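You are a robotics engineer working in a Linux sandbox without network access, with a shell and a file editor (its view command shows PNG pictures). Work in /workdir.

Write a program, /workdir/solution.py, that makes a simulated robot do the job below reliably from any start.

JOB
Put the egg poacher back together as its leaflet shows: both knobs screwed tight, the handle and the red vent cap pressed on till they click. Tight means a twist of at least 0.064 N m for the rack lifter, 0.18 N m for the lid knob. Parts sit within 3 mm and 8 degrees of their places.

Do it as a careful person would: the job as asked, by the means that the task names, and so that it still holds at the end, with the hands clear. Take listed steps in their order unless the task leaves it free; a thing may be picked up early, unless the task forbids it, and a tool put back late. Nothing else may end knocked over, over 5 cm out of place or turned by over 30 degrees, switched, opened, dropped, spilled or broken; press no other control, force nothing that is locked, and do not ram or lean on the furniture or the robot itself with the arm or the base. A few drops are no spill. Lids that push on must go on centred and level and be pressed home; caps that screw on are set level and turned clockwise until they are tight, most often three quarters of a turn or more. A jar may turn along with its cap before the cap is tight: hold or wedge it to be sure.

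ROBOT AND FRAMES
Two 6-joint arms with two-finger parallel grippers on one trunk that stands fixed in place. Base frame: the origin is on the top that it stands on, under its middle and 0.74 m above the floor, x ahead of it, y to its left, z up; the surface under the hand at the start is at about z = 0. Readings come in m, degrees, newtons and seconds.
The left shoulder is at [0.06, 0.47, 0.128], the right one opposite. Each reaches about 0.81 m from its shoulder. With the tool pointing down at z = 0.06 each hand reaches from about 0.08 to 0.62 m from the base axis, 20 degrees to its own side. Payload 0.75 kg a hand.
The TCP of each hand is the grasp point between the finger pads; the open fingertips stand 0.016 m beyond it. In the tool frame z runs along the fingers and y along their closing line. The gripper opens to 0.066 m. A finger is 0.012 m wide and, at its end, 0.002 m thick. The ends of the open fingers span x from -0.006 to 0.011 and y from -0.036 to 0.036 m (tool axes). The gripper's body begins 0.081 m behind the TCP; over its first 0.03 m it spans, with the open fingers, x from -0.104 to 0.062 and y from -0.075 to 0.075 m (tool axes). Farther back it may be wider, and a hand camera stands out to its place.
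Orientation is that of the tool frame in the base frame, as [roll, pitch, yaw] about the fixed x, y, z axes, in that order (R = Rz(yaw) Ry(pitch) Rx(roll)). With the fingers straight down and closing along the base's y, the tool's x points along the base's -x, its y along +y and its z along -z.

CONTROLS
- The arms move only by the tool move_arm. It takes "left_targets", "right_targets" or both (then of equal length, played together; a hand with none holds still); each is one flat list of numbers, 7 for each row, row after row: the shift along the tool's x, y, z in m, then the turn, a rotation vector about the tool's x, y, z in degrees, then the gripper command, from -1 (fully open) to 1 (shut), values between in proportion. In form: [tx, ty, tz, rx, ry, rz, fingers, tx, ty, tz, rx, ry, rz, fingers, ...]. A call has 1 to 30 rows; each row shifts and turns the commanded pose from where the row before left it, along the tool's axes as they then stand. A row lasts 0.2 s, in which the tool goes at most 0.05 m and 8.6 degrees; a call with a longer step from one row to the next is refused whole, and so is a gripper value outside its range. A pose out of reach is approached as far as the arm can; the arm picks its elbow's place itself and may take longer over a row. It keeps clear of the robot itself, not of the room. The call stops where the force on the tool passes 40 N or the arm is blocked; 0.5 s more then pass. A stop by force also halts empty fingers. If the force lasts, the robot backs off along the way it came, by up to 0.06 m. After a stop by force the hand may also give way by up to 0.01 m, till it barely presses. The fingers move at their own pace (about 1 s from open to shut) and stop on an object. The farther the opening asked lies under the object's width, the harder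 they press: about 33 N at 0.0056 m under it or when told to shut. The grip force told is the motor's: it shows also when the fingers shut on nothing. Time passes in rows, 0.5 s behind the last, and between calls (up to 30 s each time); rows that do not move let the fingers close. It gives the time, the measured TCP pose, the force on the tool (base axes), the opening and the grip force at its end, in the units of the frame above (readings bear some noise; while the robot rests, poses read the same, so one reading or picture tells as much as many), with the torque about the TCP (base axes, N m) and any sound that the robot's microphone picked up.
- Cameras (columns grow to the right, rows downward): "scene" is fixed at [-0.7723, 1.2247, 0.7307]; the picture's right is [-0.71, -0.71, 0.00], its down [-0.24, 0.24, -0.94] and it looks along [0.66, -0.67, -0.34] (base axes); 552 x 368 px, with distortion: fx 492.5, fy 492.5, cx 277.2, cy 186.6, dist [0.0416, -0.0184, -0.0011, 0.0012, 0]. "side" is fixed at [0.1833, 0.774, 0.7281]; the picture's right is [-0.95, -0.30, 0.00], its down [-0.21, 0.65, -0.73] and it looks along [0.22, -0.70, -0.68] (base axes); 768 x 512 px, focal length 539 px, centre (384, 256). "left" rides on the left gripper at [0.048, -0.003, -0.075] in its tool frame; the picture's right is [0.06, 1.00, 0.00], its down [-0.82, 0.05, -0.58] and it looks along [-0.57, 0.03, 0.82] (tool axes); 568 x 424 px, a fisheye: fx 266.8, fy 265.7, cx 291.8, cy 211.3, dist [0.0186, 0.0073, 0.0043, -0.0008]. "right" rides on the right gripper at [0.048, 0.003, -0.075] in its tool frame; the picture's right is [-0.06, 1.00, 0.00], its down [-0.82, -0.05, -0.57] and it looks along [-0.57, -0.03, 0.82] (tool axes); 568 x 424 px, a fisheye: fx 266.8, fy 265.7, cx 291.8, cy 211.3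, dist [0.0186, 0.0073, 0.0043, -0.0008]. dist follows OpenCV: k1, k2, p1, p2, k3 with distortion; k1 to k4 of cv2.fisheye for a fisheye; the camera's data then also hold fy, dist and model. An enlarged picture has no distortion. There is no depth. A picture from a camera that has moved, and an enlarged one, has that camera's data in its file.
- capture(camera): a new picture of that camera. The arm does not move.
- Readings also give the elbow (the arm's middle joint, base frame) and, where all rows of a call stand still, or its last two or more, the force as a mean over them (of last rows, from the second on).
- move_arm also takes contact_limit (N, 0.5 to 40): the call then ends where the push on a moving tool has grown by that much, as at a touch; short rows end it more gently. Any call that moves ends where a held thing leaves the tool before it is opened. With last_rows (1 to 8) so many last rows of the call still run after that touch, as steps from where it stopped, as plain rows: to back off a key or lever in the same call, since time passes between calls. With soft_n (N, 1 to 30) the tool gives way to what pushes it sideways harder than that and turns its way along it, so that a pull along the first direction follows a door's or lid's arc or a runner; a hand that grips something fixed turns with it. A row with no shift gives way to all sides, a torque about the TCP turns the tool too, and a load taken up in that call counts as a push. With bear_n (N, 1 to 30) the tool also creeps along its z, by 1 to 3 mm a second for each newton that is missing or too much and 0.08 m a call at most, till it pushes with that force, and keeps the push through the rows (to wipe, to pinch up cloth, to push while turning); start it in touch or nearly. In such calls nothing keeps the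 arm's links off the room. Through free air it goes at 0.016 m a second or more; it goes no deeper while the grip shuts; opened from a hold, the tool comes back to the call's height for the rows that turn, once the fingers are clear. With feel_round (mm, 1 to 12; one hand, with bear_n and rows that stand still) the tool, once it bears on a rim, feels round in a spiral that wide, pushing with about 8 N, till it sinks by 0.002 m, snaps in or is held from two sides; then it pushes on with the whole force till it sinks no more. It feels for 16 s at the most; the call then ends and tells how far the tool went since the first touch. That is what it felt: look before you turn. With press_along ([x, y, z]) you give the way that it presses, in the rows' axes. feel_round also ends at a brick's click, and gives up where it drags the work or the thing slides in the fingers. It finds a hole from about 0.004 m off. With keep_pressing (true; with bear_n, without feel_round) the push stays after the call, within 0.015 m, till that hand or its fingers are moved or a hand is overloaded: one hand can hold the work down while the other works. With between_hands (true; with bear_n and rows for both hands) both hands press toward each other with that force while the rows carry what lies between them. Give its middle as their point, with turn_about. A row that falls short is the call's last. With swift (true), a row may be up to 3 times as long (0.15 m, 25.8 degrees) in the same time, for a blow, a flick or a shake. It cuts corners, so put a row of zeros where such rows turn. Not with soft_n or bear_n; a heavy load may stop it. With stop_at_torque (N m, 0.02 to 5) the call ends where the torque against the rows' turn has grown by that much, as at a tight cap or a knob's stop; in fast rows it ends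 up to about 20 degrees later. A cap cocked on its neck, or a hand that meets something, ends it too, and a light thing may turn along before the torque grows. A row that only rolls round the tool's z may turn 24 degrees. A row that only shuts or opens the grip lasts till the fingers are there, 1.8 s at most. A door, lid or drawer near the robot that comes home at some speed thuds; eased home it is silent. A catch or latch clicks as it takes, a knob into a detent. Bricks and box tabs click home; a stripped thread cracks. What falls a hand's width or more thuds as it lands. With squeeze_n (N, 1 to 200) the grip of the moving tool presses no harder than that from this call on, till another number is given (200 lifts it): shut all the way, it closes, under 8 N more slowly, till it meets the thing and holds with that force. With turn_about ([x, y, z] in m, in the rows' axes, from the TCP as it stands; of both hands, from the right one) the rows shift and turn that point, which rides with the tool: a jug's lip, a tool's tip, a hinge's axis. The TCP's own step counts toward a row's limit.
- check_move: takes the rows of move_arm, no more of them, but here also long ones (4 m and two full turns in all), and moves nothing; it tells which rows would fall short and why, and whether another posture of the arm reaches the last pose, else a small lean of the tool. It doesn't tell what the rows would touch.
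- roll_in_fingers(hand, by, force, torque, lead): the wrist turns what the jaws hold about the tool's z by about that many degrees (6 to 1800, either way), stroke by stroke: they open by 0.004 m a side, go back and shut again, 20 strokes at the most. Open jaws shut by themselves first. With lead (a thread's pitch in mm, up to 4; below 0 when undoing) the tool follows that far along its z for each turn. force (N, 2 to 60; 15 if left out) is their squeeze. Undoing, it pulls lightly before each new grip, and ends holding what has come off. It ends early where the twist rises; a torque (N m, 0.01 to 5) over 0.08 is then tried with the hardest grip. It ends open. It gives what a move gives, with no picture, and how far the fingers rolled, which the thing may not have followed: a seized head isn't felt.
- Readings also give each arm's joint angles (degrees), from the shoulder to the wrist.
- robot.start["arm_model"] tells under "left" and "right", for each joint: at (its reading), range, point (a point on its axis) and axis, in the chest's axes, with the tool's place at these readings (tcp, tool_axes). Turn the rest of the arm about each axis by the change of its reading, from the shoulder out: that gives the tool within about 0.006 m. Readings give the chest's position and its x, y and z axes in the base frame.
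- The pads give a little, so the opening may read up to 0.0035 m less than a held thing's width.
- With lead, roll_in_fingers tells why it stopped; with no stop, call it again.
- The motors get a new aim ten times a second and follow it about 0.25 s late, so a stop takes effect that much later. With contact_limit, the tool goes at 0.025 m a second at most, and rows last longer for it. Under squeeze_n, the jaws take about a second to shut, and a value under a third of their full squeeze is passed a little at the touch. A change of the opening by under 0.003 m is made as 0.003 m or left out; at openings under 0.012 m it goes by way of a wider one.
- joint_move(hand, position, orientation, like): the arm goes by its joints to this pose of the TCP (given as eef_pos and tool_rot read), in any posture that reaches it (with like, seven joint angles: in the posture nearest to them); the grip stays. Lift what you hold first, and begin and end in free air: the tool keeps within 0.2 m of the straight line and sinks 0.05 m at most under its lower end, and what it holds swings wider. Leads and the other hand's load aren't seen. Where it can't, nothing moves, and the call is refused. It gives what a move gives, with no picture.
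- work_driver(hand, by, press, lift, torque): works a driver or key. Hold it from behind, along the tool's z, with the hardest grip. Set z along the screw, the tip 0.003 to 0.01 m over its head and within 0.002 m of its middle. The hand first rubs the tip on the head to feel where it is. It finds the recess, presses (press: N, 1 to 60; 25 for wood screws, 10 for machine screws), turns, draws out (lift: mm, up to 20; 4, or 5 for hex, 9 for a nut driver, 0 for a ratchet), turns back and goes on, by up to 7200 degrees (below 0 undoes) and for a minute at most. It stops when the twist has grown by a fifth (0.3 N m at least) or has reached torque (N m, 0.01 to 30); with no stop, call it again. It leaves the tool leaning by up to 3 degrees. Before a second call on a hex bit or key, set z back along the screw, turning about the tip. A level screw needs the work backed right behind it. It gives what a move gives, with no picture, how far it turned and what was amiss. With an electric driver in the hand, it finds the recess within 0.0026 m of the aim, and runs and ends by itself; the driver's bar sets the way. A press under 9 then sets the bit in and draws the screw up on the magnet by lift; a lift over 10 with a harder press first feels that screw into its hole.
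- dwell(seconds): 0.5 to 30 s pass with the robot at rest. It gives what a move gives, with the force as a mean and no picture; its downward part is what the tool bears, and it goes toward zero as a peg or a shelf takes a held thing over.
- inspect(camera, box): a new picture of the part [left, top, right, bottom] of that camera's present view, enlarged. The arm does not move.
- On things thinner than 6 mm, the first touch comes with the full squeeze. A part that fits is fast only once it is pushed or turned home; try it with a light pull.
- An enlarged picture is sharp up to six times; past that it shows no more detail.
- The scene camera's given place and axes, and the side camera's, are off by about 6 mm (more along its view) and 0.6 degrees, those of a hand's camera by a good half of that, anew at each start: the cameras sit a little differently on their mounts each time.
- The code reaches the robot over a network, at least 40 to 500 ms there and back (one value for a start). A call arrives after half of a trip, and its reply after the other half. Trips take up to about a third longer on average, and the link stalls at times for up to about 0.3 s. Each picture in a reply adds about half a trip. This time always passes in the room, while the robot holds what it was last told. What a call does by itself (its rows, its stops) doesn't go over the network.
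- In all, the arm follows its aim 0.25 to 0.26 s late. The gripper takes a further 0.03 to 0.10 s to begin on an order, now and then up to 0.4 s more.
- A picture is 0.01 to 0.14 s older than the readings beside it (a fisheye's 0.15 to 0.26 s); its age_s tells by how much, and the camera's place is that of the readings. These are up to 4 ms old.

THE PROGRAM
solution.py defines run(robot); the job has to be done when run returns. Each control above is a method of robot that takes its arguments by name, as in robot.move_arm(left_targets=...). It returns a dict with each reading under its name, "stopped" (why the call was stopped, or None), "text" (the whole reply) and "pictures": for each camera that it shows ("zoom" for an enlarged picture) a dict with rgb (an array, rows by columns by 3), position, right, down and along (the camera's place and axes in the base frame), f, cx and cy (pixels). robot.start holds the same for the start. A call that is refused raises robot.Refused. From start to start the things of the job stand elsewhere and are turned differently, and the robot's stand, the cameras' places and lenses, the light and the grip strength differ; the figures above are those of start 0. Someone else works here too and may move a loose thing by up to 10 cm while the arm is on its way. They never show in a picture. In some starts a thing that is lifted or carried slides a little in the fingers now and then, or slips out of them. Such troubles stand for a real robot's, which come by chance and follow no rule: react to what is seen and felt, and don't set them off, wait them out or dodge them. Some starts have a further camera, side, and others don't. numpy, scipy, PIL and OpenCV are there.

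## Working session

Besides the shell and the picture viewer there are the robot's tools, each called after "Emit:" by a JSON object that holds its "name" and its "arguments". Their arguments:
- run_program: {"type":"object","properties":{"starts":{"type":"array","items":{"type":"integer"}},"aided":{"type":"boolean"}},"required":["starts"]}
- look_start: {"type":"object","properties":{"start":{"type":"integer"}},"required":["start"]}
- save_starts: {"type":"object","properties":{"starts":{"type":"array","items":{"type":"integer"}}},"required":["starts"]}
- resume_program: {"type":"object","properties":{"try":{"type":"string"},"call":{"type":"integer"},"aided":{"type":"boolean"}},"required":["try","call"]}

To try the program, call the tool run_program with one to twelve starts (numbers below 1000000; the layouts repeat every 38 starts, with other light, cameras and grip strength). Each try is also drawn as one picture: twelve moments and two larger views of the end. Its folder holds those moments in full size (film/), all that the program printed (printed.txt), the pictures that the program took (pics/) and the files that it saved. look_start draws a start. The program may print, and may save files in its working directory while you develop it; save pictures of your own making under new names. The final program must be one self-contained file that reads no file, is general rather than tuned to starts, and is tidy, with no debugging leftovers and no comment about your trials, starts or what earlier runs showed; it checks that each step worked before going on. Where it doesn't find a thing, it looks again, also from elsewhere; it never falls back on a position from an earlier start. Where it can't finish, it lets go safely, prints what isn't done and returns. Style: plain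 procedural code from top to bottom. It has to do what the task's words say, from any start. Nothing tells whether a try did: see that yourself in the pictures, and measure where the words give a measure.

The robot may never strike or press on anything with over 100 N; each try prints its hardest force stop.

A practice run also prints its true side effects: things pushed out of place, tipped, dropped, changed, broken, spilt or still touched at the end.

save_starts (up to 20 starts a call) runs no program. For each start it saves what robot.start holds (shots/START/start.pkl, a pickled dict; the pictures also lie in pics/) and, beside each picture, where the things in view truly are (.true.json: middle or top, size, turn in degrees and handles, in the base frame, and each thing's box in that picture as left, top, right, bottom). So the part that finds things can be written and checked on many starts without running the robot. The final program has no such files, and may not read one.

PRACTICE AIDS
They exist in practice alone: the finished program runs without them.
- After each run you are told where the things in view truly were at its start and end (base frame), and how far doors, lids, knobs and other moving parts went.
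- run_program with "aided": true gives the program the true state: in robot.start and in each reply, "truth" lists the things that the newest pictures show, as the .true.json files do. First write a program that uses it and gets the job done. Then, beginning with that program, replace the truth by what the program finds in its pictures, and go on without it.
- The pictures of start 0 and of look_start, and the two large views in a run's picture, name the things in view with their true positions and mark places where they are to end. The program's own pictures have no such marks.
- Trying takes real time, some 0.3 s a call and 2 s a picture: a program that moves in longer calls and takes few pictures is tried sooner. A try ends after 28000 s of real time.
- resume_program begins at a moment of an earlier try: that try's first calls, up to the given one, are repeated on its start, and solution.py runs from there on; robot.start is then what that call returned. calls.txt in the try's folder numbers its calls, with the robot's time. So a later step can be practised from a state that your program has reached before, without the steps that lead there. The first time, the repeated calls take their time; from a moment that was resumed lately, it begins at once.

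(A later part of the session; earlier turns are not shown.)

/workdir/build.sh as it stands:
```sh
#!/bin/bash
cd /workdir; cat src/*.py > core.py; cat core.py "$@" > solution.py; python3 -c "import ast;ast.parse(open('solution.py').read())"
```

```bash
cd /workdir && ./build.sh && cp solution.py tmp/sol_final_a.py && wc solution.py && sed -n 1,520p solution.py
```

```text
 1973 10894 85295 solution.py
"""Assembles the egg poacher in the order of its leaflet.

Lengths are in m and angles in radians.  A pose is a 4 x 4 matrix.  The arms' readings are
corrected by a calibration made at the start, so all poses here are true base-frame poses.
"""
from functools import cache
from types import SimpleNamespace

import cv2
import numpy as np
from scipy.spatial.transform import Rotation

MM = 0.001
DEG = np.pi / 180
HANDS = ("right", "left")
SHOULDER = {"left": np.array([0.06, 0.47, 0.128]), "right": np.array([0.06, -0.47, 0.128])}
UPPER_ARM, FOREARM, WRIST_TO_TCP = 0.30585, 0.3, 0.1998
FULL_OPENING = 0.066
TIP = 0.016                     # the fingertips lie this far beyond the TCP

state = SimpleNamespace()


class Trouble(Exception):
    """A step did not work; the message says what was found."""


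# ---------------------------------------------------------------- poses and kinematics

def shift(x, y=0.0, z=0.0):
    pose = np.eye(4)
    pose[:3, 3] = x if np.ndim(x) else (x, y, z)
    return pose


def turn(x, y=0.0, z=0.0):
    """The pose of a rotation vector."""
    pose = np.eye(4)
    pose[:3, :3] = cv2.Rodrigues(np.array(x if np.ndim(x) else (x, y, z), float))[0]
    return pose


def spin(angle):
    return turn(0, 0, angle)


def inverse(pose):
    return np.linalg.inv(pose)


def place_of(pose):
    return pose[:3, 3].copy()


def apply(pose, points):
    return np.asarray(points) @ pose[:3, :3].T + pose[:3, 3]


def rotation_vector(pose):
    return Rotation.from_matrix(pose[:3, :3]).as_rotvec()


def wrap(angle, period=2 * np.pi):
    return (angle + period / 2) % period - period / 2


def bearing(vector):
    return np.arctan2(vector[1], vector[0])


def heading(angle):
    return np.array([np.cos(angle), np.sin(angle), 0.0])


def norm(vector):
    return np.linalg.norm(vector, axis=-1)


def first(items):
    return items[0]


def tilt_onto(axis):
    """The rotation vector that takes +z to this unit vector by the shortest way."""
    side = np.array([-axis[1], axis[0], 0.0])
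    if norm(side) < 1e-9:
        return np.array([0.0, 0.0 if axis[2] > 0 else np.pi, 0.0])
    return side / norm(side) * np.arctan2(norm(side), axis[2])


def tilt_of(pose):
    return norm(tilt_onto(pose[:3, 2]))


def yaw_of(pose):
    return bearing((turn(-tilt_onto(pose[:3, 2])) @ pose)[:3, 0])


def levelled(pose):
    return shift(place_of(pose)) @ spin(yaw_of(pose))


UP = np.array([0.0, 0.0, 1.0])
LEVEL = 1 - UP
DOWN = turn(0, np.pi, 0)


def tool_at(place, yaw, lean=0.0):
    """Fingers down, the camera looking toward yaw; lean swings the fingertips that way."""
    return shift(place) @ spin(yaw) @ turn(0, -lean, 0) @ DOWN


def forward(hand, q):
    return (shift(SHOULDER[hand]) @ spin(q[0]) @ turn(0, q[1], 0) @ shift(0, 0, UPPER_ARM)
            @ turn(0, q[2], 0) @ shift(0, 0, FOREARM) @ spin(q[3]) @ turn(0, q[4], 0)
            @ spin(q[5]) @ shift(0, 0, WRIST_TO_TCP))


def wrist_from_shoulder(hand, pose):
    return place_of(pose) - WRIST_TO_TCP * pose[:3, 2] - SHOULDER[hand]


def joints_for(hand, pose):
    wrist = wrist_from_shoulder(hand, pose)
    span = np.clip(norm(wrist), 0.05, UPPER_ARM + FOREARM - 1e-5)
    lift = np.arccos((UPPER_ARM ** 2 + span ** 2 - FOREARM ** 2) / (2 * UPPER_ARM * span))
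    elbow = np.arccos((span ** 2 - UPPER_ARM ** 2 - FOREARM ** 2) / (2 * UPPER_ARM * FOREARM))
    shoulder = np.arctan2(norm(wrist[:2]), wrist[2]) - lift
    rest = (spin(bearing(wrist)) @ turn(0, shoulder + elbow, 0)).T @ pose
    return np.array([bearing(wrist), shoulder, elbow, bearing(rest[:3, 2]),
                     np.arccos(np.clip(rest[2, 2], -1, 1)), np.arctan2(rest[2, 1], -rest[2, 0])])


def with_offsets(hand, pose, offsets):
    """Where the tool gets to from this pose if each joint turns on by its offset."""
    q = joints_for(hand, pose)
    return forward(hand, q + offsets) @ inverse(forward(hand, q)) @ pose


def read_pose(reply, hand):
    pose = shift(reply[hand + "_eef_pos"])
    pose[:3, :3] = Rotation.from_euler("xyz", reply[hand + "_tool_rot"], degrees=True).as_matrix()
    return pose


def tool(hand):
    return with_offsets(hand, read_pose(state.reply, hand), state.arm[hand].offsets)


def opening(hand):
    return state.reply[hand + "_width"]


# ---------------------------------------------------------------- moving

def ask(control, **arguments):
    try:
        return getattr(state.robot, control)(**arguments)
    except state.robot.Refused as refusal:
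        raise Trouble(f"a call was refused ({refusal})") from None


def note(reply):
    """Takes in new readings; they show whether the part in the fingers is still there."""
    state.reply = reply
    state.heard += str(reply.get("heard") or "")
    lost, hand = state.load, state.working
    told = "left the tool" in (reply["stopped"] or "")
    if lost and (told or opening(hand) < max(state.grasp.width - 8 * MM, 1 * MM)):
        lost.pose, state.load = fallen(lost, tool(hand) @ state.in_hand), None
        raise Trouble(f"the {lost.kind} slipped out of the fingers")


def play(hand, rows, **options):
    """Plays rows of a pose step (tool axes) and a gripper command; tells whether all of them ran."""
    rows = [[*step[:3, 3], *rotation_vector(step) / DEG, grip] for step, grip in rows]
    for start in range(0, len(rows), 30):
        flat = [float(value) for row in rows[start:start + 30] for value in row]
        note(ask("move_arm", **{hand + "_targets": flat}, **options))
        if state.reply["stopped"]:
            return False
    return True


def send(hand, steps, **options):
    return play(hand, [(step, state.arm[hand].grip) for step in steps], **options)


def polar(hand, pose):
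    """A pose as bearing, distance and height from the shoulder, lean and wrist roll."""
    out = place_of(pose) - SHOULDER[hand]
    local = spin(-bearing(out)) @ pose @ DOWN
    return np.array([bearing(out), norm(out[:2]), out[2], *tilt_onto(local[:3, 2])[:2], yaw_of(local)])


def from_polar(hand, p):
    return (shift(SHOULDER[hand]) @ spin(p[0]) @ shift(p[1], 0, p[2])
            @ turn(p[3], p[4], 0) @ spin(p[5]) @ DOWN)


def is_at_wall(hand, pose):
    """Whether the right elbow comes near the wall beside it."""
    q = joints_for(hand, pose)
    return hand == "right" and UPPER_ARM * np.sin(q[1]) * np.sin(q[0]) < -0.025


def off_wall(hand, pose):
    """The pose moved out from the shoulder till the elbow is clear of the wall."""
    while is_at_wall(hand, pose):
        pose = shift(5 * MM * heading(bearing(wrist_from_shoulder(hand, pose)))) @ pose
    return pose


def path_between(hand, a, b, count):
    """Poses from one polar pose to another; they bend out round the wall."""
    between = [off_wall(hand, from_polar(hand, p)) for p in np.linspace(a, b, count + 1)[1:-1]]
    return [from_polar(hand, a), *between, from_polar(hand, b)]


def steps_to(hand, goal, pace):
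    """The steps to a pose; they swing round the shoulder and never cross the wrist's stop."""
    a = polar(hand, read_pose(state.reply, hand))
    b = polar(hand, with_offsets(hand, goal, -state.arm[hand].offsets))
    d = b - a
    length = norm(np.array([d[0] * max(a[1], b[1]), d[1], d[2]]))
    angle = norm(np.array([d[3], d[4], abs(d[0] + d[5])])) + abs(d[0]) * norm(b[3:5])
    path, steps = path_between(hand, a, b, int(max(length / pace, angle / (7.5 * DEG))) + 1), []
    for here, there in zip(path, path[1:]):
        step = inverse(here) @ there
        count = int(norm(place_of(step)) / 0.045) + 1
        part = shift(place_of(step) / count)
        steps += [part] * (count - 1) + [part @ turn(rotation_vector(step))]
    return steps


def move(hand, goal, within=5 * MM, pace=0.04, tries=4):
    """Goes to a pose, making up for the joints' friction till the tool is near enough."""
    for _ in range(tries):
        if not send(hand, steps_to(hand, goal, pace)):
            raise Trouble(f"the {hand} arm was stopped: {state.reply['stopped']}")
        miss = inverse(goal) @ tool(hand)
        if norm(place_of(miss)) < within and norm(rotation_vector(miss)) < 1.5 * DEG:
            break


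def nudge(hand, by, rotate=(0, 0, 0), rows=1, **options):
    """Shifts and turns the tool a little (base axes); tells whether that ran to its end."""
    axes = tool(hand)[:3, :3].T
    step = shift(axes @ by / rows) @ turn(axes @ rotate / rows)
    return send(hand, [step] * rows, **options)


def grip_for(width):
    return max(1 - 2 * width / FULL_OPENING, -1.0)


def set_fingers(hand, width):
    state.arm[hand].grip = grip_for(width)
    send(hand, [np.eye(4)] * 2)


def correction(hand, goal):
    """The shift and the turn (base axes) that the tool lacks to this pose."""
    now = tool(hand)
    return place_of(goal) - place_of(now), rotation_vector(goal @ inverse(now))


def height_over(hand, goal):
    return tool(hand)[2, 3] - goal[2, 3]


def centre_on(hand, goal, within=0.5 * MM, tries=6, up=UP):
    """Brings the tool onto the line that goes up from the goal; its height may drift."""
    for _ in range(tries):
        by, rotate = correction(hand, goal)
        aside = by - up * (by @ up)
        if norm(aside) < within and norm(rotate) < 1.2 * DEG:
            break
        nudge(hand, 0.7 * aside, 0.4 * rotate)


def sink_to(hand, goal, short=1.2 * MM, most=25, up=UP):
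    """Lowers the tool to the goal in small corrected steps; tells whether it got that low."""
    for _ in range(most):
        by, rotate = correction(hand, goal)
        left = -by @ up
        if left < short:
            return True
        step = 0.6 * (by + left * up) - np.clip(0.5 * left, 2 * MM, 0.012) * up
        if state.reply[hand + "_wrist_force"][2] > 14 or not nudge(hand, step, 0.3 * rotate, rows=2):
            break
    return False


def relax(hand, keep=0.0):
    """Takes back the push that the soft arm has stored (all but keep), so that it stays put when it lets go."""
    for _ in range(5):
        push = state.reply[hand + "_wrist_force"][2] - keep
        if push < 2.0:
            break
        nudge(hand, np.array([0, 0, min(0.65 * MM * push, 0.012)]))


def wrist_roll(hand):
    return joints_for(hand, read_pose(state.reply, hand))[5]


def roll_to(hand, angle, pace, **options):
    """Rolls the wrist alone; clockwise from above is toward larger angles."""
    way = angle - wrist_roll(hand)
    count = int(abs(way) / pace) + 1
    return send(hand, [spin(way / count)] * count, **options)


# ---------------------------------------------------------------- what things look like (in mm)

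DARK = -np.ones(3) / np.sqrt(3)
REDDISH = np.array([1.0, -1.0, 0.0])
TEAL = np.array([-1.0, 0.5, 0.5])
ANY_YAW = np.arange(24) * 15 * DEG


def round_solid(*rings, sides=36, at=(0, 0)):
    """The convex solid round circles given as (radius, height)."""
    angle = np.arange(sides) * 2 * np.pi / sides
    return MM * np.vstack([np.c_[at[0] + r * np.cos(angle), at[1] + r * np.sin(angle),
                                 np.full(sides, z)] for r, z in rings])


def box_solid(xs, ys, zs):
    return MM * np.array([(x, y, z) for x in xs for y in ys for z in zs], float)


def rounded_box(x, y, z, radius):
    corners = []
    for up in np.linspace(0, np.pi / 2, 4):
        for side in np.linspace(0, np.pi / 2, 4):
            a, b, c = radius * (1 - np.r_[np.cos(up) * heading(side)[:2], np.sin(up)])
            corners.append(box_solid((a - x, x - a), (b - y, y - b), (c, z - c)))
    return np.vstack(corners)


def circle(radius, height, count, at=(0, 0), facing=1):
    """An edge as points and tangents, and whether it shows from above (1), below (-1) or as an outline (0)."""
    angle = np.arange(count) * 2 * np.pi / count
    return (round_solid((radius, height), sides=count, at=at),
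            np.c_[-np.sin(angle), np.cos(angle), np.zeros(count)], facing)


def polyline(corners, spacing, facing=1):
    points, tangents = [], []
    for a, b in zip(np.array(corners[:-1], float), np.array(corners[1:], float)):
        count = max(1, round(norm(b - a) / spacing))
        points += [a + (b - a) * (k + 0.5) / count for k in range(count)]
        tangents += [(b - a) / norm(b - a)] * count
    return MM * np.array(points), np.array(tangents), facing


def make_shape(solids=(), lines=(), tint=None, spacing=1.0, faint=0.12, rough=0.0):
    """Convex solids that give the outline, further edges, and the colour inside the outline."""
    return SimpleNamespace(solids=solids, lines=lines, tint=tint, spacing=spacing * MM, faint=faint, rough=rough * MM)


def finger_solids(width):
    tip = [(9.0, -0.1, 16), (9.0, 1.6, 16), (-1.2, -0.1, 16), (-1.2, 1.6, 16),
           (19.7, 27, -40), (19.7, 0, -40), (-23, 0, -40), (-23, 27, -40)]
    root = box_solid((-45, 21), (6, 70), (-62, -27))
    return [(solid + [0, width / 2, 0]) * [1, side, 1]
            for solid in (MM * np.array(tip), root) for side in (1, -1)]


def fingertip_shape(width):
    corners = np.array([(13.9, 13.3, -10), (8.95, 1.53, 16), (8.95, -0.13, 16), (-1.15, -0.13, 16),
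                        (-10.25, 2.44, -10)]) + [0, width / MM / 2, 0]
    return make_shape(lines=[polyline(corners[::-side] * [1, side, 1], 0.5, 0) for side in (1, -1)], tint=DARK)


BOARD_TOP = 0.012
BOARD = make_shape([box_solid((-175, 175), (-440, 440), (0, 12))], tint=REDDISH, spacing=8, faint=0.06)
HOLES = [(35.35 * a, 35.35 * b) for a, b in ((1, 1), (-1, 1), (-1, -1), (1, -1))]
SLOT = [(x, y, 17.6) for x, y in ((-69, -3), (-52, -3), (-52, 3), (-69, 3), (-69, -3))]

# A part's frame has its origin at its foot, on its axis.
SHAPES = {
    "pan": make_shape(lines=[circle(98, 58, 200), circle(95, 58, 200)]),
    "rack": make_shape([round_solid((3, 8), (3, 18), (2.1, 19))], [circle(92.8, 8, 200)], spacing=0.5),
    "lid": make_shape([round_solid((3, 23), (3, 39), (2.1, 40))],
                      [circle(99.1, 9, 200), circle(88.1, 11, 200)], spacing=0.5),
    "cup": make_shape([round_solid((21, 0), (29, 25.7), sides=48), round_solid((34.6, 25.7), (34.6, 27), sides=60)],
                      [circle(28.3, 27, 100)], TEAL, 1.5),
    "handle": make_shape([rounded_box(74.4, 11.8, 17.6, 3.8)], tint=DARK, spacing=1.5),
    "lifter": make_shape([round_solid((6.9, 0), (6.9, 12)), round_solid((10.4, 12), (10.4, 22), (9, 24.3))],
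                         tint=DARK, spacing=0.7, rough=0.9),
    "knob": make_shape([round_solid((10.5, 0), (10.5, 11)),
                        round_solid((10.5, 11), (18.6, 16.6), (18.6, 25.8), (15.7, 29.3))], tint=DARK, rough=1.5),
    "guard": make_shape([round_solid((22, 0), (22, 8), sides=60)], [circle(3.6, 8, 24)], DARK),
    "cap": make_shape([round_solid((7.45, 0.7), (7.45, 13.9))], [circle(3.2, 0.7, 30, facing=-1)], REDDISH, 0.4),
}

# What shows how a part is turned about its axis.
KEYS = {
    "pan": make_shape([box_solid((110, 126), (-2.5, 2.5), (36, 48))],
                      [polyline([(101, -12, 35.6), (131, -12, 35.6), (131, 12, 35.6), (101, 12, 35.6)], 0.7)]),
    "rack": make_shape(lines=[circle(30.6, 8, 80, at) for at in HOLES]),
    "lid": make_shape([round_solid((3, 24.6), (3, 31), (2, 32.5), at=(0, 46))], [circle(6, 24.6, 50, (0, 46))],
                      spacing=0.5),
    "cup": make_shape([box_solid((30.6, 33.5), (-7, 7), (27, 43))]),
    "handle": make_shape(lines=[polyline(SLOT, 0.7), circle(3.8, 17.6, 34, (61.6, 0))]),
}
KEY_YAWS = {"pan": np.arange(0, 360, 2.5), "rack": np.arange(0, 90, 5), "lid": np.arange(0, 360, 4),
            "cup": np.arange(0, 360, 8), "handle": np.array([0, 180])}

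# The room that a part takes, as convex solids.
BULK = {kind: [*shape.solids, *KEYS.get(kind, make_shape()).solids] for kind, shape in SHAPES.items()}
BULK["pan"] += [round_solid((96, 0), (96, 2)), box_solid((98, 131), (-12, 12), (30, 36))]
BULK["pan"] += [apply(spin(yaw), box_solid((95, 98), (-13, 13), (0, 58))) for yaw in ANY_YAW]
BULK["rack"] += [round_solid((93, 0), (93, 8))]
BULK["lid"] += [round_solid((r, 0), (r, z)) for r, z in ((99, 11), (80, 16), (65, 20), (50, 22))]
POINTS = {kind: np.vstack(solids) for kind, solids in BULK.items()}
MIDDLE = {kind: np.array([0, 0, points[:, 2].max() / 2]) for kind, points in POINTS.items()}
RADIUS = {kind: norm(points - MIDDLE[kind]).max() for kind, points in POINTS.items()}
STEEL = ("pan", "lid", "rack")
ROUND = ("lifter", "knob", "guard", "cap")


# ---------------------------------------------------------------- the things on the table

CELL = 0.002
CORNER = np.array([-0.15, -0.65])


def make_thing(kind, pose):
    """A part; its base is the part that it has been fitted to."""
    return SimpleNamespace(kind=kind, pose=pose, base=None)


def among(thing, things):
    return any(thing is other for other in things)


def the(kind):
    return next(thing for thing in state.things if thing.kind == kind)


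def loose(kind=None):
    return [thing for thing in state.things
            if thing.base is None and thing.kind != "pan" and kind in (None, thing.kind)]


def fitted_to(base):
    return [thing for thing in state.things if thing.base is base]


def is_covered(thing):
    """Whether a part is under the lid."""
    return thing.base is not None and thing.base.kind == "rack" and the("lid").base is not None


def middle_of(thing):
    return apply(thing.pose, MIDDLE[thing.kind])


def distance_between(thing, other):
    """About how wide the gap between two parts is."""
    return norm(middle_of(thing) - middle_of(other)) - RADIUS[thing.kind] - RADIUS[other.kind]


def carry(thing, change):
    thing.pose = change @ thing.pose
    for other in fitted_to(thing):
        carry(other, change)


def set_pose(thing, pose):
    """Notes where a part is now; what is fitted to it goes along, and a part in or on the pan shifts the pan."""
    if thing.base and thing.kind != "handle":
        carry(the("pan"), shift((place_of(pose) - place_of(thing.pose)) * LEVEL))
    carry(thing, pose @ inverse(thing.pose))


def cells_of(points):
    return (np.asarray(points)[..., :2] - CORNER) / CELL


def height_map(without=(), margin=0.0, extra=()):
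    """How high the board, the robot's feet, the leaflets and the parts stand, widened by the margin."""
    heights = np.zeros((650, 450), np.float32)
    solids = [apply(thing.pose, solid) for thing in [*state.things, *extra]
              if not among(thing, [*without, state.load]) for solid in BULK[thing.kind]]
    solids += [round_solid((42, 100)), round_solid((20, 900)), apply(state.board, BOARD.solids[0])]
    solids += [round_solid((95, 60), at=place[:2] / MM) for place in SHOULDER.values()]
    solids += [apply(state.board, box_solid((x, 500), (-500, 500), (2 * (x - 185),))) for x in range(200, 320, 10)]
    for solid in sorted(solids, key=lambda solid: solid[:, 2].max()):
        border = cv2.convexHull(np.round(cells_of(solid)).astype(np.int32))
        cv2.fillConvexPoly(heights, border, float(solid[:, 2].max()))
    return cv2.dilate(heights, disc(margin / CELL))


def disc(radius):
    size = 2 * round(radius) + 1
    return cv2.getStructuringElement(cv2.MORPH_ELLIPSE, (size, size))


def height_at(heights, points):
    u, v = np.moveaxis(np.round(cells_of(points)).astype(int), -1, 0)
    return heights[np.clip(v, 0, heights.shape[0] - 1), np.clip(u, 0, heights.shape[1] - 1)]


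def distance_from(cells):
    """A map of how far it is to the nearest of these cells."""
    return CELL * cv2.distanceTransform((cells == 0).astype(np.uint8), cv2.DIST_L2, 5)


def fallen(thing, pose):
    """How a part lies that has fallen flat from this pose onto whatever is under it."""
    length, width = POINTS[thing.kind][:, :2].max(0)
    spots = np.mgrid[-length:length:CELL, -width:width:CELL, 0:1].reshape(3, -1).T
    spots = spots[np.hypot(np.maximum(abs(spots[:, 0]) - length + width, 0), spots[:, 1]) < width - 3 * MM]
    spots = apply(spin(yaw_of(pose)), spots)
    slopes = np.mgrid[-0.5:0.51:0.05, -0.5:0.51:0.05, 0:1].reshape(3, -1).T
```

```bash
cd /workdir && sed -n 520,1150p solution.py
```

```text
    slopes = np.mgrid[-0.5:0.51:0.05, -0.5:0.51:0.05, 0:1].reshape(3, -1).T
    lifts = (height_at(height_map([thing]), place_of(pose) + spots) - slopes @ spots.T).max(1)
    normal = UP - slopes[lifts.argmin()]
    slant = turn(tilt_onto(normal / norm(normal)))
    return shift(place_of(pose) * LEVEL + lifts.min() * UP) @ slant @ spin(yaw_of(pose))


def in_sight(heights, eye, points):
    """Which points nothing hides from this eye."""
    way = (eye - points) / norm(eye - points)[:, None]
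    steps = MM * np.r_[4:40:3, 40:120:5][:, None]
    ray = points[:, None] + steps * way[:, None]
    return (ray[..., 2] > height_at(heights, ray) - 1.5 * MM).all(1)


# ---------------------------------------------------------------- pictures

def to_pixels(view, points):
    """Camera-frame points to pixels."""
    x, y, z = np.moveaxis(points, -1, 0)
    if view.dist is None:
        scale = 1 / np.maximum(z, 1e-3)
    else:
        radius = np.hypot(x, y) + 1e-12
        angle = np.arctan2(radius, z)
        scale = angle * np.polyval([*view.dist[::-1], 1], angle ** 2) / radius
    return np.stack([x * scale, y * scale], -1) * view.focal + view.centre


def make_view(hand, picture, width):
    camera = shift(picture["position"])
    axes = np.c_[picture["right"], picture["down"], picture["along"]]
    camera[:3, :3] = Rotation.from_matrix(axes).as_matrix()
    return SimpleNamespace(
        hand=hand, heights=None, read_camera=camera, width=width, rgb=picture["rgb"], dist=picture.get("dist"),
        focal=np.array([picture["f"], picture.get("fy", picture["f"])]),
        centre=np.array([picture["cx"], picture["cy"]]),
        image=cv2.GaussianBlur(np.sqrt(picture["rgb"].astype(np.float32) + 8), (0, 0), 0.7))


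def locate_view(view):
    """Gives a view its true poses and the mask of what the fingers and the lens leave free."""
    arm = state.arm[view.hand]
    view.tool = with_offsets(view.hand, view.read_camera @ inverse(arm.read_mount), arm.offsets)
    view.camera = view.tool @ arm.mount
    hidden = paint(view, finger_solids(view.width), inverse(arm.mount))
    if view.dist is not None:
        v, u = np.indices(hidden.shape)
        hidden[np.hypot(u - view.centre[0], v - view.centre[1]) > 1.07 * view.focal[0]] = 1
    margin = 2 * int(view.focal[0] * 0.008) + 1
    view.free = cv2.dilate(hidden, np.ones((margin, margin), np.uint8)) == 0
    view.free[[0, 1, -2, -1]] = view.free[:, [0, 1, -2, -1]] = False
    return view


def past_load(view):
    """The view without what the part in the fingers covers; the lid is glass, and the rack has holes."""
    kind, pose = state.load.kind, inverse(state.arm[view.hand].mount) @ state.in_hand
    hidden = paint(view, [] if kind == "lid" else BULK[kind], pose)
    if kind == "rack":
        hidden[paint(view, [round_solid((29, 7), at=at) for at in HOLES], pose) > 0] = 0
    return SimpleNamespace(**{**vars(view), "free": view.free & (cv2.dilate(hidden, disc(5)) == 0)})


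def settle():
    """A picture is older than the readings beside it, so the arm has to have stood for a while."""
    note(ask("dwell", seconds=0.5))


def look(hand):
    """A new wide picture."""
    settle()
    picture = ask("capture", camera=hand)["pictures"][hand]
    return locate_view(make_view(hand, picture, opening(hand)))


def look_at(hand, place, radius):
    """A new enlarged picture of a ball round this place."""
    settle()
    arm = state.arm[hand]
    seen = apply(inverse(tool(hand) @ arm.mount), place)
    height, width = arm.lens.rgb.shape[:2]
    half = np.clip(arm.lens.focal[0] * np.arctan(radius / norm(seen)), 35, 190)
    u, v = np.clip(to_pixels(arm.lens, seen), half, [width - half, height - half])
    box = [round(float(edge)) for edge in (u - half, v - half, u + half, v + half)]
    picture = ask("inspect", camera=hand, box=box)["pictures"]["zoom"]
    return locate_view(make_view(hand, picture, opening(hand)))


def sample(image, pixels):
    pixels = pixels.astype(np.float32)
    return cv2.remap(image, pixels[..., 0], pixels[..., 1], cv2.INTER_LINEAR,
                     borderMode=cv2.BORDER_REPLICATE)


def is_free(view, pixels):
    u = np.clip(np.round(pixels[..., 0]), 0, view.free.shape[1] - 1).astype(int)
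    v = np.clip(np.round(pixels[..., 1]), 0, view.free.shape[0] - 1).astype(int)
    return view.free[v, u]


def hull(points):
    """The indices of a convex solid's outline, clockwise on the picture (camera-frame points)."""
    flat = points[:, :2] / np.maximum(points[:, 2:], 2 * MM)
    return cv2.convexHull(flat.astype(np.float32), returnPoints=False)[:, 0], flat


def paint(view, solids, pose):
    """The mask of convex solids that lie at this pose in the camera's frame."""
    mask = np.zeros(view.rgb.shape[:2], np.uint8)
    for solid in solids:
        points = apply(pose, solid)
        corners = points[hull(points)[0]]
        along = np.linspace(0, 1, 6, endpoint=False)[:, None, None]
        border = (corners + along * (np.roll(corners, -1, 0) - corners)).swapaxes(0, 1)
        pixels = np.clip(to_pixels(view, border.reshape(-1, 3)), -4000, 4000)
        cv2.fillPoly(mask, [np.round(pixels * 8).astype(np.int32)], 1, shift=3)
    return mask


def outline(shape, pose):
    """Points and tangents on a shape's edges as a camera sees them, and which are its outline."""
    points, tangents = [np.zeros((0, 3))], [np.zeros((0, 3))]
    hulls = [hull(apply(pose, solid)) for solid in shape.solids]
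    for solid, (order, _) in zip(shape.solids, hulls):
        corners = solid[np.r_[order, order[0]]]
        length = np.r_[0, np.cumsum(norm(np.diff(corners, axis=0)))]
        at = np.arange(shape.spacing / 2, length[-1], shape.spacing)
        edge = np.searchsorted(length, at) - 1
        way = (corners[edge + 1] - corners[edge]) / np.diff(length)[edge, None]
        spots = corners[edge] + way * (at - length[edge])[:, None]
        seen = apply(pose, spots)
        keep = seen[:, 2] > 0.02
        for other, (border, flat) in zip(shape.solids, hulls):
            if other is not solid:
                side = np.roll(flat[border], -1, 0) - flat[border]
                gap = (seen[:, :2] / seen[:, 2:])[:, None] - flat[border]
                depth = (side[:, 0] * gap[..., 1] - side[:, 1] * gap[..., 0]) / (norm(side) + 1e-12)
                keep &= depth.min(1) < -0.001
        points.append(spots[keep])
        tangents.append(way[keep])
    outer = [np.ones(sum(map(len, points)), bool)]
    eye = place_of(inverse(pose))
    lines = [line for line in shape.lines if line[2] * (eye[2] - line[0][0, 2]) >= 0]
    return (np.vstack(points + [line[0] for line in lines]), np.vstack(tangents + [line[1] for line in lines]),
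            np.concatenate(outer + [np.full(len(line[0]), line[2] == 0) for line in lines]))


def find_edges(view, shape, pose, window):
    """Seeks the picture's edges across a shape's edges, up to window (m) away from them."""
    points, tangents, outer = outline(shape, pose)
    seen = apply(pose, points)
    pixels = to_pixels(view, seen)
    keep = is_free(view, pixels) & (seen[:, 2] > 0.02)
    if view.heights is not None:
        keep &= in_sight(view.heights, place_of(view.camera), apply(view.camera, seen))
    if not keep.any():
        return None
    points, pixels, outer, seen = points[keep], pixels[keep], outer[keep], seen[keep]
    along = to_pixels(view, apply(pose, points + 1e-4 * tangents[keep])) - pixels
    along /= norm(along)[:, None] + 1e-12
    across = np.c_[along[:, 1], -along[:, 0]]
    reach = max(1.5, max(window, shape.rough) * view.focal[0] / np.median(norm(seen)))
    stride = max(0.5, reach / 16)
    offsets = np.arange(-reach - 2 * stride, reach + 2.1 * stride, stride)
    spots = pixels[:, None] + offsets[:, None] * across[:, None]
    profile = sum(sample(view.image, spots + side * along[:, None]) for side in (-2, 0, 2)) / 3
    fall = (profile[:, :-2] - profile[:, 2:]) / np.sqrt(2 * stride)
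    strength = norm(fall)
    if shape.tint is not None:
        strength[outer] = fall[outer] @ shape.tint
    strength *= is_free(view, spots[:, 1:-1])
    offsets = offsets[1:-1]
    before, here, after = strength[:, :-2], strength[:, 1:-1], strength[:, 2:]
    merit = np.minimum(here, 1.0) * (here > before) * (here >= after)
    best = (merit * np.exp(-(offsets[1:-1] / reach) ** 2)).argmax(1)
    a, b, c, found = (each[np.arange(len(best)), best] for each in (before, here, after, merit))
    miss = offsets[best + 1] + stride * (a - c) / (2 * np.minimum(a - 2 * b + c, -1e-6))
    return SimpleNamespace(points=points, across=across, reach=reach, miss=miss,
                           pixels=pixels + miss[:, None] * across,
                           weight=np.clip((found - shape.faint) / shape.faint, 0, 1))


def fit(sights, spread, windows, start=0.0):
    """Fits parameters, known to lie within spread of zero, to the pictures' edges.

    sights(x) lists each view with a shape and that shape's pose in the camera's frame.
    Returns the parameters and the share of the edges in sight that were found in their place.
    """
    spread = np.array(spread, float)
    x, share = start / spread, 0.0
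    for window in windows:
        now = sights(x * spread)
        nearby = [sights((x + 1e-3 * unit) * spread) for unit in np.eye(len(x))]
        slopes, misses, weights = [np.zeros((0, len(x)))], [np.zeros(0)], [np.zeros(0)]
        for k, (view, shape, pose) in enumerate(now):
            edges = find_edges(view, shape, pose, window)
            if edges is None:
                continue
            pixels = to_pixels(view, np.array(
                [apply(each[k][2], edges.points) for each in [now] + nearby]))
            slopes.append(((pixels[1:] - pixels[0]) * edges.across).sum(2).T * 3e3 / edges.reach)
            misses.append(3 * edges.miss / edges.reach)
            weights.append(edges.weight)
        slope, miss, weight = np.vstack(slopes), np.concatenate(misses), np.concatenate(weights)
        step = np.zeros(len(x))
        for _ in range(6):
            trust = 0.3 * weight / (1 + (miss - slope @ step) ** 2) ** 2
            step = np.linalg.solve(slope.T * trust @ slope + np.eye(len(x)),
                                   slope.T * trust @ miss - x)
        x += step
        share = np.sum((abs(miss - slope @ step) < 1.5) * (weight > 0.3)) / max(len(miss), 25)
    return x * spread, share


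def fit_firmly(sights, spread, windows, starts):
    """Like fit; unless that explains nearly all edges, a clearly better fit from another start wins."""
    x, share = fit(sights, spread, windows)
    for start in starts:
        if share < 0.85:
            other = fit(sights, spread, windows[2:], start)
            if other[1] > share + 0.08:
                x, share = other
    return x, share


def displaced(pose, x, about):
    """A pose shifted by x[:3] and turned about a point by x[3:6] (base axes)."""
    return shift(about + x[:3]) @ turn(x[3:6]) @ shift(-about) @ pose


def windows_from(widest, narrowest=0.7 * MM):
    count = int(np.log(widest / narrowest) / np.log(1.5)) + 2
    return np.geomspace(widest, narrowest, count)


def screened(views, *things):
    """The views that show the first part, knowing what the parts not named hide of it."""
    heights = height_map(things)
    points = apply(things[0].pose, POINTS[things[0].kind][::7])
    return [SimpleNamespace(**{**vars(view), "heights": heights}) for view in views
            if is_free(view, to_pixels(view, apply(inverse(view.camera), points))).any()]


def layers_of(thing):
    """The shapes that show where a part is, its own outline first, each with the part it is of."""
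    layers = [(SHAPES[other.kind], other) for other in fitted_to(thing) if other.kind not in STEEL]
    if not layers and thing.kind in KEYS:
        layers = [(KEYS[thing.kind], thing)]
    return [(SHAPES[thing.kind], thing)] + layers


def refit(thing, views, side=5 * MM, height=1 * MM, tilt=0.3 * DEG, yaw=4 * DEG):
    """Refines a part's pose, which is known that well; returns the share of its edges found."""
    layers = [(view, shape, inverse(view.camera), owner.pose)
              for shape, owner in layers_of(thing) for view in screened(views, owner)]
    about = middle_of(thing)

    def sights(x):
        change = displaced(np.eye(4), x, about)
        return [(view, shape, camera @ change @ pose) for view, shape, camera, pose in layers]

    starts = [np.r_[side * heading(way), 0, 0, 0] for way in ANY_YAW[::4]]
    x, share = fit_firmly(sights, [side, side, height, tilt, tilt, yaw], windows_from(2.2 * side), starts)
    if share > 0.3:
        set_pose(thing, displaced(thing.pose, x, about))
    return share


# ---------------------------------------------------------------- calibration

SURVEY = [(0.30, 0.07, 0.22, 0), (0.30, 0.07, 0.22, 90), (0.27, 0.16, 0.26, 180), (0.17, 0.12, 0.24, 45),
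          (0.25, 0.20, 0.25, -90), (0.39, 0.25, 0.24, 0), (0.37, 0.40, 0.23, 90)]
SIDE = {"left": 1, "right": -1}


def begin(robot):
    state.robot, state.reply, state.arm = robot, robot.start, {}
    for hand in HANDS:
        lens = make_view(hand, robot.start["pictures"][hand], opening(hand))
        mount = inverse(read_pose(robot.start, hand)) @ lens.read_camera
        fingers = cv2.erode(paint(lens, finger_solids(lens.width)[::2], inverse(mount)), disc(8))
        colours = cv2.blur(lens.rgb, (5, 5))[(fingers > 0) & (lens.rgb.max(2) > 15)] + 3.0
        state.arm[hand] = SimpleNamespace(offsets=np.zeros(6), grip=-1.0, lens=lens, read_mount=mount,
                                          mount=mount, cast=np.median(greenness(colours)))
    state.board, state.things, state.reserved = None, [], []
    state.working, state.heard = None, ""
    state.load = state.grasp = state.in_hand = state.taken_from = None


def survey_pose(hand, x, y, z, yaw):
    return tool_at((x, SIDE[hand] * y, z), -SIDE[hand] * yaw * DEG)


def park(hand):
    move(hand, survey_pose(hand, *SURVEY[-1]), tries=1)


def survey(hand):
    """Wide pictures of this arm's half of the table; the arm ends parked."""
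    views = []
    for stop in SURVEY:
        move(hand, survey_pose(hand, *stop), tries=1)
        views.append(look(hand))
    return views


def calibrate_mount(hand, views):
    """Finds where the camera sits on the hand from the fingertips in the mean of its views."""
    arm, shape = state.arm[hand], fingertip_shape(views[0].width)
    blend = SimpleNamespace(**{**vars(views[0]), "image": np.mean([view.image for view in views], 0),
                               "free": np.ones_like(views[0].free)})

    def trial(start):
        x, share = fit(lambda x: [(blend, shape, inverse(shift(start + x) @ arm.read_mount))],
                       [4 * MM] * 3, windows_from(7 * MM))
        return share, shift(start + x) @ arm.read_mount

    arm.mount = max(map(trial, box_solid(*[(0, -5, 5)] * 3)), key=first)[1]
    return blend, shape


def calibrate_joints(views, fingers, guess):
    """Fits the joints' zero errors, the cameras' mounts and the board's pose (from a guess) to the pictures."""
< truncated lines 325-329 >
...art in zip(HANDS, (x[:12], x[12:24]))}
        return arms, guess @ shift(x[24], x[25]) @ spin(x[26])

    def sights(x):
        arms, board = unpack(x)
        cameras = [with_offsets(view.hand, read, arms[view.hand][0]) @ arms[view.hand][1]
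                   for view, read in zip(views, read_tools)]
        return ([(view, BOARD, inverse(camera) @ board) for view, camera in zip(views, cameras)]
                + [(view, shape, inverse(arms[view.hand][1])) for view, shape in fingers])

    arm_spread = [*DEG * np.array([1, 0.7, 0.7, 3, 3, 3]), *[0.3 * MM] * 3, *[0.4 * DEG] * 3]
    x, share = fit(sights, [*arm_spread, *arm_spread, 0.02, 0.04, 2 * DEG], windows_from(0.07, 1.5 * MM))
    return (share, *unpack(x))


def calibrate():
    """Surveys the table with both hands, calibrates on the pictures and returns them."""
    park("left")
    views, fingers = [], []
    for hand in HANDS:
        wide = survey(hand)
        fingers.append(calibrate_mount(hand, wide))
        views += [locate_view(view) for view in wide]
    for aside in (0, 0.06, -0.06):
        share, arms, state.board = calibrate_joints(views, fingers, shift(0.35, aside, 0))
        if share > 0.6:
            break
    else:
        raise Trouble("the board's edges were not found")
    for hand in HANDS:
        state.arm[hand].offsets, state.arm[hand].mount = arms[hand]
    return [locate_view(view) for view in views]


# ---------------------------------------------------------------- finding the parts

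STEP = 0.003
GRID = np.stack(np.meshgrid(np.arange(-0.03, 0.6, STEP), np.arange(-0.52, 0.58, STEP), [0.0]), -1)[:, :, 0]
# Where a part is sought: the height of a level cut through it, and its radius there (mm).
CUTS = {"pan": (58, 96.5), "lid": (10, 99), "rack": (8, 93), "cup": (25, 34), "cap": (8, 7.5),
        "handle": (10, 12), "guard": (6, 22), "knob": (20, 18.5), "lifter": (15, 10)}


def greenness(rgb):
    return rgb[..., 1] / np.sqrt(rgb[..., 0] * rgb[..., 2])


def colour_match(view, kind):
    """How much each pixel has the colour of this kind of part, from 0 to 1."""
    rgb = cv2.GaussianBlur(view.rgb.astype(np.float32), (0, 0), 0.8) + 3
    red, green, blue = np.moveaxis(rgb, -1, 0)
    teal = np.clip(((green + blue) / (2 * red) - 1.2) / 0.2, 0, 1)
    if kind == "cup":
        return teal
    if kind == "cap":
        return np.clip((red / green - 1.7) / 0.4, 0, 1)
    light = rgb.max(2)
    size = round(0.27 * view.focal[0])
    ground = cv2.morphologyEx(light, cv2.MORPH_CLOSE, np.ones((size, size), np.uint8))
    grey = np.clip((1.08 - greenness(rgb) / state.arm[view.hand].cast) / 0.04, 0, 1)
    return np.clip((np.log(ground / light) - 0.5) / 0.35, 0, 1) * (1 - teal) * grey


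def edge_ways(image):
    """Each pixel's edge as a complex number: its strength, up to 1, and twice its direction."""
    slope = cv2.Sobel(image, cv2.CV_32F, 1, 0) + 1j * cv2.Sobel(image, cv2.CV_32F, 0, 1)
    square = (slope ** 2).sum(2)
    return square / (abs(square) + 6)


def seen_from_above(views, kind, heights, level):
    """What the views show, on average, on a cut at these heights over the table, and where they do."""
    points = GRID.copy()
    points[..., 2] = level
    total, count = 0, np.zeros(GRID.shape[:2], np.float32)
    for view in views:
        eye = place_of(view.camera)
        pixels = to_pixels(view, apply(inverse(view.camera), points))
        shown = is_free(view, pixels) & (norm(points - eye) < 2.2 * (eye[2] - level))
        shown[shown] = in_sight(heights, eye, points[shown])
        if kind in STEEL:
            shown = cv2.erode(shown.astype(np.uint8), disc(1)) > 0
            total = total + shown * edge_ways(sample(view.image, pixels))
        else:
            total = total + shown * sample(colour_match(view, kind), pixels)
        count += shown
    return total / np.maximum(count, 1), (count > 0).astype(np.float32)


def mean_under(kernel, values, known):
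    total = cv2.filter2D(values.astype(np.float32), -1, kernel.astype(np.float32))
    weight = cv2.filter2D(known, -1, abs(kernel).astype(np.float32))
    return total / np.maximum(weight, 0.6 * abs(kernel).sum())


def candidates(kind, views, without=None, count=3):
    """The likeliest upright poses of such a part, each with a score up to 1."""
    cut, radius = MM * np.array(CUTS[kind])
    heights = height_map([without], margin=4 * MM)
    support = np.full(GRID.shape[:2], BOARD_TOP) if kind in STEEL else height_at(heights, GRID)
    if without and without.base:
        support[:], heights[:] = without.pose[2, 3], 0
    values, known = seen_from_above(views, kind, heights, support + cut)
    for thing in state.things:
        if thing is not without and thing.kind not in STEEL and kind not in STEEL and not is_covered(thing):
            corners = (apply(thing.pose, POINTS[thing.kind]) - GRID[0, 0])[:, :2] / STEP
            border = cv2.convexHull(np.round(corners).astype(np.int32))
            cv2.fillConvexPoly(known, border, 0)
            cv2.polylines(known, [border], True, 0, 3)
    spot = STEP * (np.arange(-36, 37) + 1j * np.arange(-36, 37)[:, None])
    yaws, scores = np.arange(0, 180, 5) * DEG if kind == "handle" else [0], []
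    for yaw in yaws:
        if kind in STEEL:
            ring = np.exp(-((abs(spot) - radius) / (2.5 * MM)) ** 2)
            way = np.exp(2j * np.angle(spot))
            scores.append(0.64 * (mean_under(ring * way.real, values.real, known)
                                  + mean_under(ring * way.imag, values.imag, known)))
        else:
            local = spot * np.exp(-1j * yaw)
            half = 0.063 * (kind == "handle")
            beyond = abs(local - np.clip(local.real, -half, half)) - radius
            scores.append(mean_under(1.0 * (beyond < 0), values * known, known)
                          - mean_under(1.0 * (abs(beyond - 6 * MM) < 3 * MM), values * known, known))
    score, found = np.max(scores, 0) * (height_at(height_map(state.things, 0.02), GRID) < 0.02), []
    for thing in state.things:
        if thing is not without and thing.kind in STEEL and kind in STEEL and not thing.base:
            score[norm((GRID - place_of(thing.pose)) * LEVEL) < 0.05] = 0
    for _ in range(count):
        at = np.unravel_index(score.argmax(), score.shape)
        yaw = yaws[np.argmax([each[at] for each in scores])]
        found.append((score[at], shift(GRID[at] + [0, 0, support[at]]) @ spin(yaw)))
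        score[norm(GRID - GRID[at]) < min(2 * radius, 0.04)] = 0
    return found


def edge_hits(sights, window):
    """For each edge point in these sights, how well the pictures bear it out, from 0 to 1."""
    found = [find_edges(*sight, window) for sight in sights]
    return np.concatenate([[]] + [edges.weight * np.exp(-(edges.miss / edges.reach) ** 2) for edges in found if edges])


def share_of(hits):
    return hits.sum() / max(len(hits), 25)


def fit_pose(views, kind, pose, spread, windows, keys=()):
    """Refines a part's pose in pictures that may each be a little off; returns it with its sights.

    spread is how well its x and y, z, tilt and yaw are known; keys are further shapes with their seats on it.
    """
    side, height, tilt, yaw = spread
    about = apply(pose, MIDDLE[kind])

    def sights(x):
        moved = displaced(pose, x, about)
        seen = [shift(*off) @ inverse(view.camera) @ moved for view, off in zip(views, x[6:].reshape(-1, 2))]
        return [(view, shape, at @ seat)
                for shape, seat in [(SHAPES[kind], np.eye(4)), *keys] for view, at in zip(views, seen)]

    x, _ = fit(sights, [side, side, height, tilt, tilt, yaw] + [0.5 * MM] * 2 * len(views), windows)
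    return displaced(pose, x, about), sights(x)


def find_yaw(thing, views):
    """The share of the edges off a part's axis that are found at its likeliest turn, and its pose at that turn."""
    keys = [(shape, inverse(thing.pose) @ owner.pose) for shape, owner in layers_of(thing)[1:]]
    views = screened(views, thing, *fitted_to(thing))

    def roughly(pose):
        return share_of(edge_hits([(view, shape, inverse(view.camera) @ pose @ seat)
                                   for view in views for shape, seat in keys], 2.5 * MM))

    def refined(pose):
        spread = (0.5 * MM, 0.5 * MM, 0.5 * DEG, 3 * DEG)
        moved, sights = fit_pose(views, thing.kind, pose, spread, windows_from(4 * MM), keys)
        return share_of(edge_hits(sights[len(views):], 0.8 * MM)), pose @ spin(yaw_of(inverse(pose) @ moved))

    poses = sorted((thing.pose @ spin(yaw * DEG) for yaw in KEY_YAWS[thing.kind]), key=roughly)
    return max(map(refined, poses[-6:]), key=first)


def ranked_candidates(kind, views, without=None):
    """The likeliest poses of such a part in wide pictures, best first, each with a score up to 2."""
    ranked = []
    for score, pose in candidates(kind, views, without):
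        shown = screened(views, make_thing(kind, pose), without)
        pose, sights = fit_pose(shown, kind, pose, (4 * MM, 1 * MM, 0.3 * DEG, 6 * DEG), windows_from(7 * MM, 2 * MM))
        ranked.append((score + share_of(edge_hits(sights, 2 * MM)), pose))
    return sorted(ranked, key=first, reverse=True)


def find_all(views):
    """Finds all parts in the survey's pictures, the large and plain ones first."""
    for kinds in (["pan"], ["rack", "lid"], *[["cup"]] * 4, ["cap"], ["handle"], ["guard", "knob", "lifter"]):
        kinds = list(kinds)
        while kinds:
            _, pose, kind = max(((*ranked_candidates(kind, views)[0], kind) for kind in kinds), key=first)
            kinds.remove(kind)
            state.things.append(make_thing(kind, pose))
            if kind in ("pan", "cup"):
                state.things[-1].pose = find_yaw(state.things[-1], views)[1]


# The tilts (degrees) at which a part may lie, besides upright and upside down.
TILTS = {"cup": (22, 42, 62, 100, 140, 165), "lifter": (45, 80, 110), "knob": (30, 65, 100), "cap": (60, 90, 120),
         "guard": (20, 45), "handle": (), "rack": (12,), "lid": (12,), "pan": ()}


def has_its_colour(views, kind, pose):
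    """Whether the pictures show a part's colour where it would be at this pose."""
    if kind in STEEL:
        return True
    inside = [colour_match(view, kind)[(paint(view, SHAPES[kind].solids, inverse(view.camera) @ pose) > 0) & view.free]
              for view in views]
    return share_of(np.concatenate([[]] + inside)) > 0.22


def middle_by_colour(thing, views):
    """The point near a part's place where all pictures show most of its colour, other parts left out."""
    points = middle_of(thing) + MM * np.mgrid[-36:37:3, -36:37:3, -36:37:3].reshape(3, 25, -1).T
    others = [apply(other.pose, solid) for other in state.things
              if other is not thing and other.kind not in STEEL for solid in BULK[other.kind]]
    score = np.zeros(points.shape[:2])
    for view in views:
        seen = apply(inverse(view.camera), points)
        match = colour_match(view, thing.kind) * view.free * (paint(view, others, inverse(view.camera)) == 0)
        blur = 0.45 * RADIUS[thing.kind] * view.focal[0] / norm(seen).mean()
        match = cv2.GaussianBlur(match, (0, 0), blur, borderType=cv2.BORDER_CONSTANT)
        score += np.log(sample(match, to_pixels(view, seen)) + 0.02)
    return points.reshape(-1, 3)[score.argmax()]


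def ways_to_lie(thing, views):
    """The poses from which a part is sought that does not stand plainly where it was."""
    kind, poses = thing.kind, []
    if kind in ("rack", "lid", "handle", "guard"):
        asides = [np.zeros(3)] + [0.012 * heading(yaw) for yaw in ANY_YAW[::4]]
        poses += [fallen(thing, shift(aside) @ thing.pose) for aside in asides]
    if kind in ("rack", "lid"):
        poses.append(shift(place_of(resting(thing, FITS[kind].seat))) @ spin(yaw_of(thing.pose)))
    turns = [np.zeros(3)] + [tilt * DEG * heading(way) for tilt in TILTS[kind] for way in ANY_YAW[::3]]
    middle = middle_of(thing) if kind in (*STEEL, "handle") else middle_by_colour(thing, views)
    centred = spin(yaw_of(thing.pose)) @ shift(-MIDDLE[kind])
    return poses + [shift(middle) @ turn(rotation) @ centred for rotation in turns]


def is_taken(thing, pose):
    """Whether another part is known to be at this place."""
    middle = apply(pose, MIDDLE[thing.kind])
    return any(norm(middle_of(other) - middle) < 0.6 * min(RADIUS[other.kind], RADIUS[thing.kind])
               for other in state.things if other is not thing and other.kind not in STEEL and thing.kind not in STEEL)


def likeliest_pose(thing, views):
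    """The pose that explains close pictures of a part best, and the share of its edges that they bear out."""
    kind, middle = thing.kind, MIDDLE[thing.kind]
    shown = screened(views, thing)

    def trial(pose, tilt=(3 if kind in STEEL else 10) * DEG):
        pose, sights = fit_pose(shown, kind, pose, (5 * MM, 4 * MM, tilt, 5 * DEG), windows_from(9 * MM))
        hits = edge_hits(sights, 0.8 * MM) * (not is_taken(thing, pose))
        edges = sum(len(outline(shape, seen)[0]) for _, shape, seen in sights)
        return (hits - 0.5).sum(), hits.sum() / max(len(hits), 0.3 * edges, 1), pose

    def both_ways_up(pose):
        flips = (0, np.pi) if kind in ("lifter", "knob", "cap", "cup") else (0,)
        about = shift(0, 0, 0.0263) if kind == "cup" else shift(middle)
        return [trial(pose @ about @ turn(0, flip, 0) @ inverse(about)) for flip in flips]

    trials = both_ways_up(thing.pose)
    if among(thing, loose()) and max(trials, key=first)[1] < 0.8:
        trials += map(trial, ways_to_lie(thing, views))
        for count in (3, 2):
            for _, _, pose in sorted(trials, key=first)[-count:]:
                trials += both_ways_up(pose)
    _, share, pose = max(trials, key=first)
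    if tilt_of(pose) < 35 * DEG:
        _, upright_share, upright = trial(shift(apply(pose, middle)) @ spin(yaw_of(pose)) @ shift(-middle), 0.1 * DEG)
        if upright_share > 0.85 * share:
            return upright, upright_share
    return pose, share


def work_out_pose(thing, views):
    """Finds in close pictures how a part lies; tells whether they show it."""
    kind = thing.kind
    pose, share = likeliest_pose(thing, views)
    if share < (0.55 if among(thing, loose()) else 0.4) or not has_its_colour(screened(views, thing), kind, pose):
        return False
    if kind in ROUND and tilt_of(pose) > 2 * DEG:
        pose = shift(place_of(pose)) @ spin(bearing(pose[:3, 2])) @ turn(0, tilt_of(pose), 0)
    set_pose(thing, pose)
    if kind in KEYS:
        share, pose = find_yaw(thing, views)
        if share > 0.5 or kind != "pan":
            set_pose(thing, pose)
    return True

# ---------------------------------------------------------------- planning a grasp

def grasps(pinches, beyond, width, yaws, leans, cost=0, drop=0, fits=True):
    """Grasps at pinch poses of a part, the fingertips that far beyond them (mm and degrees).
```

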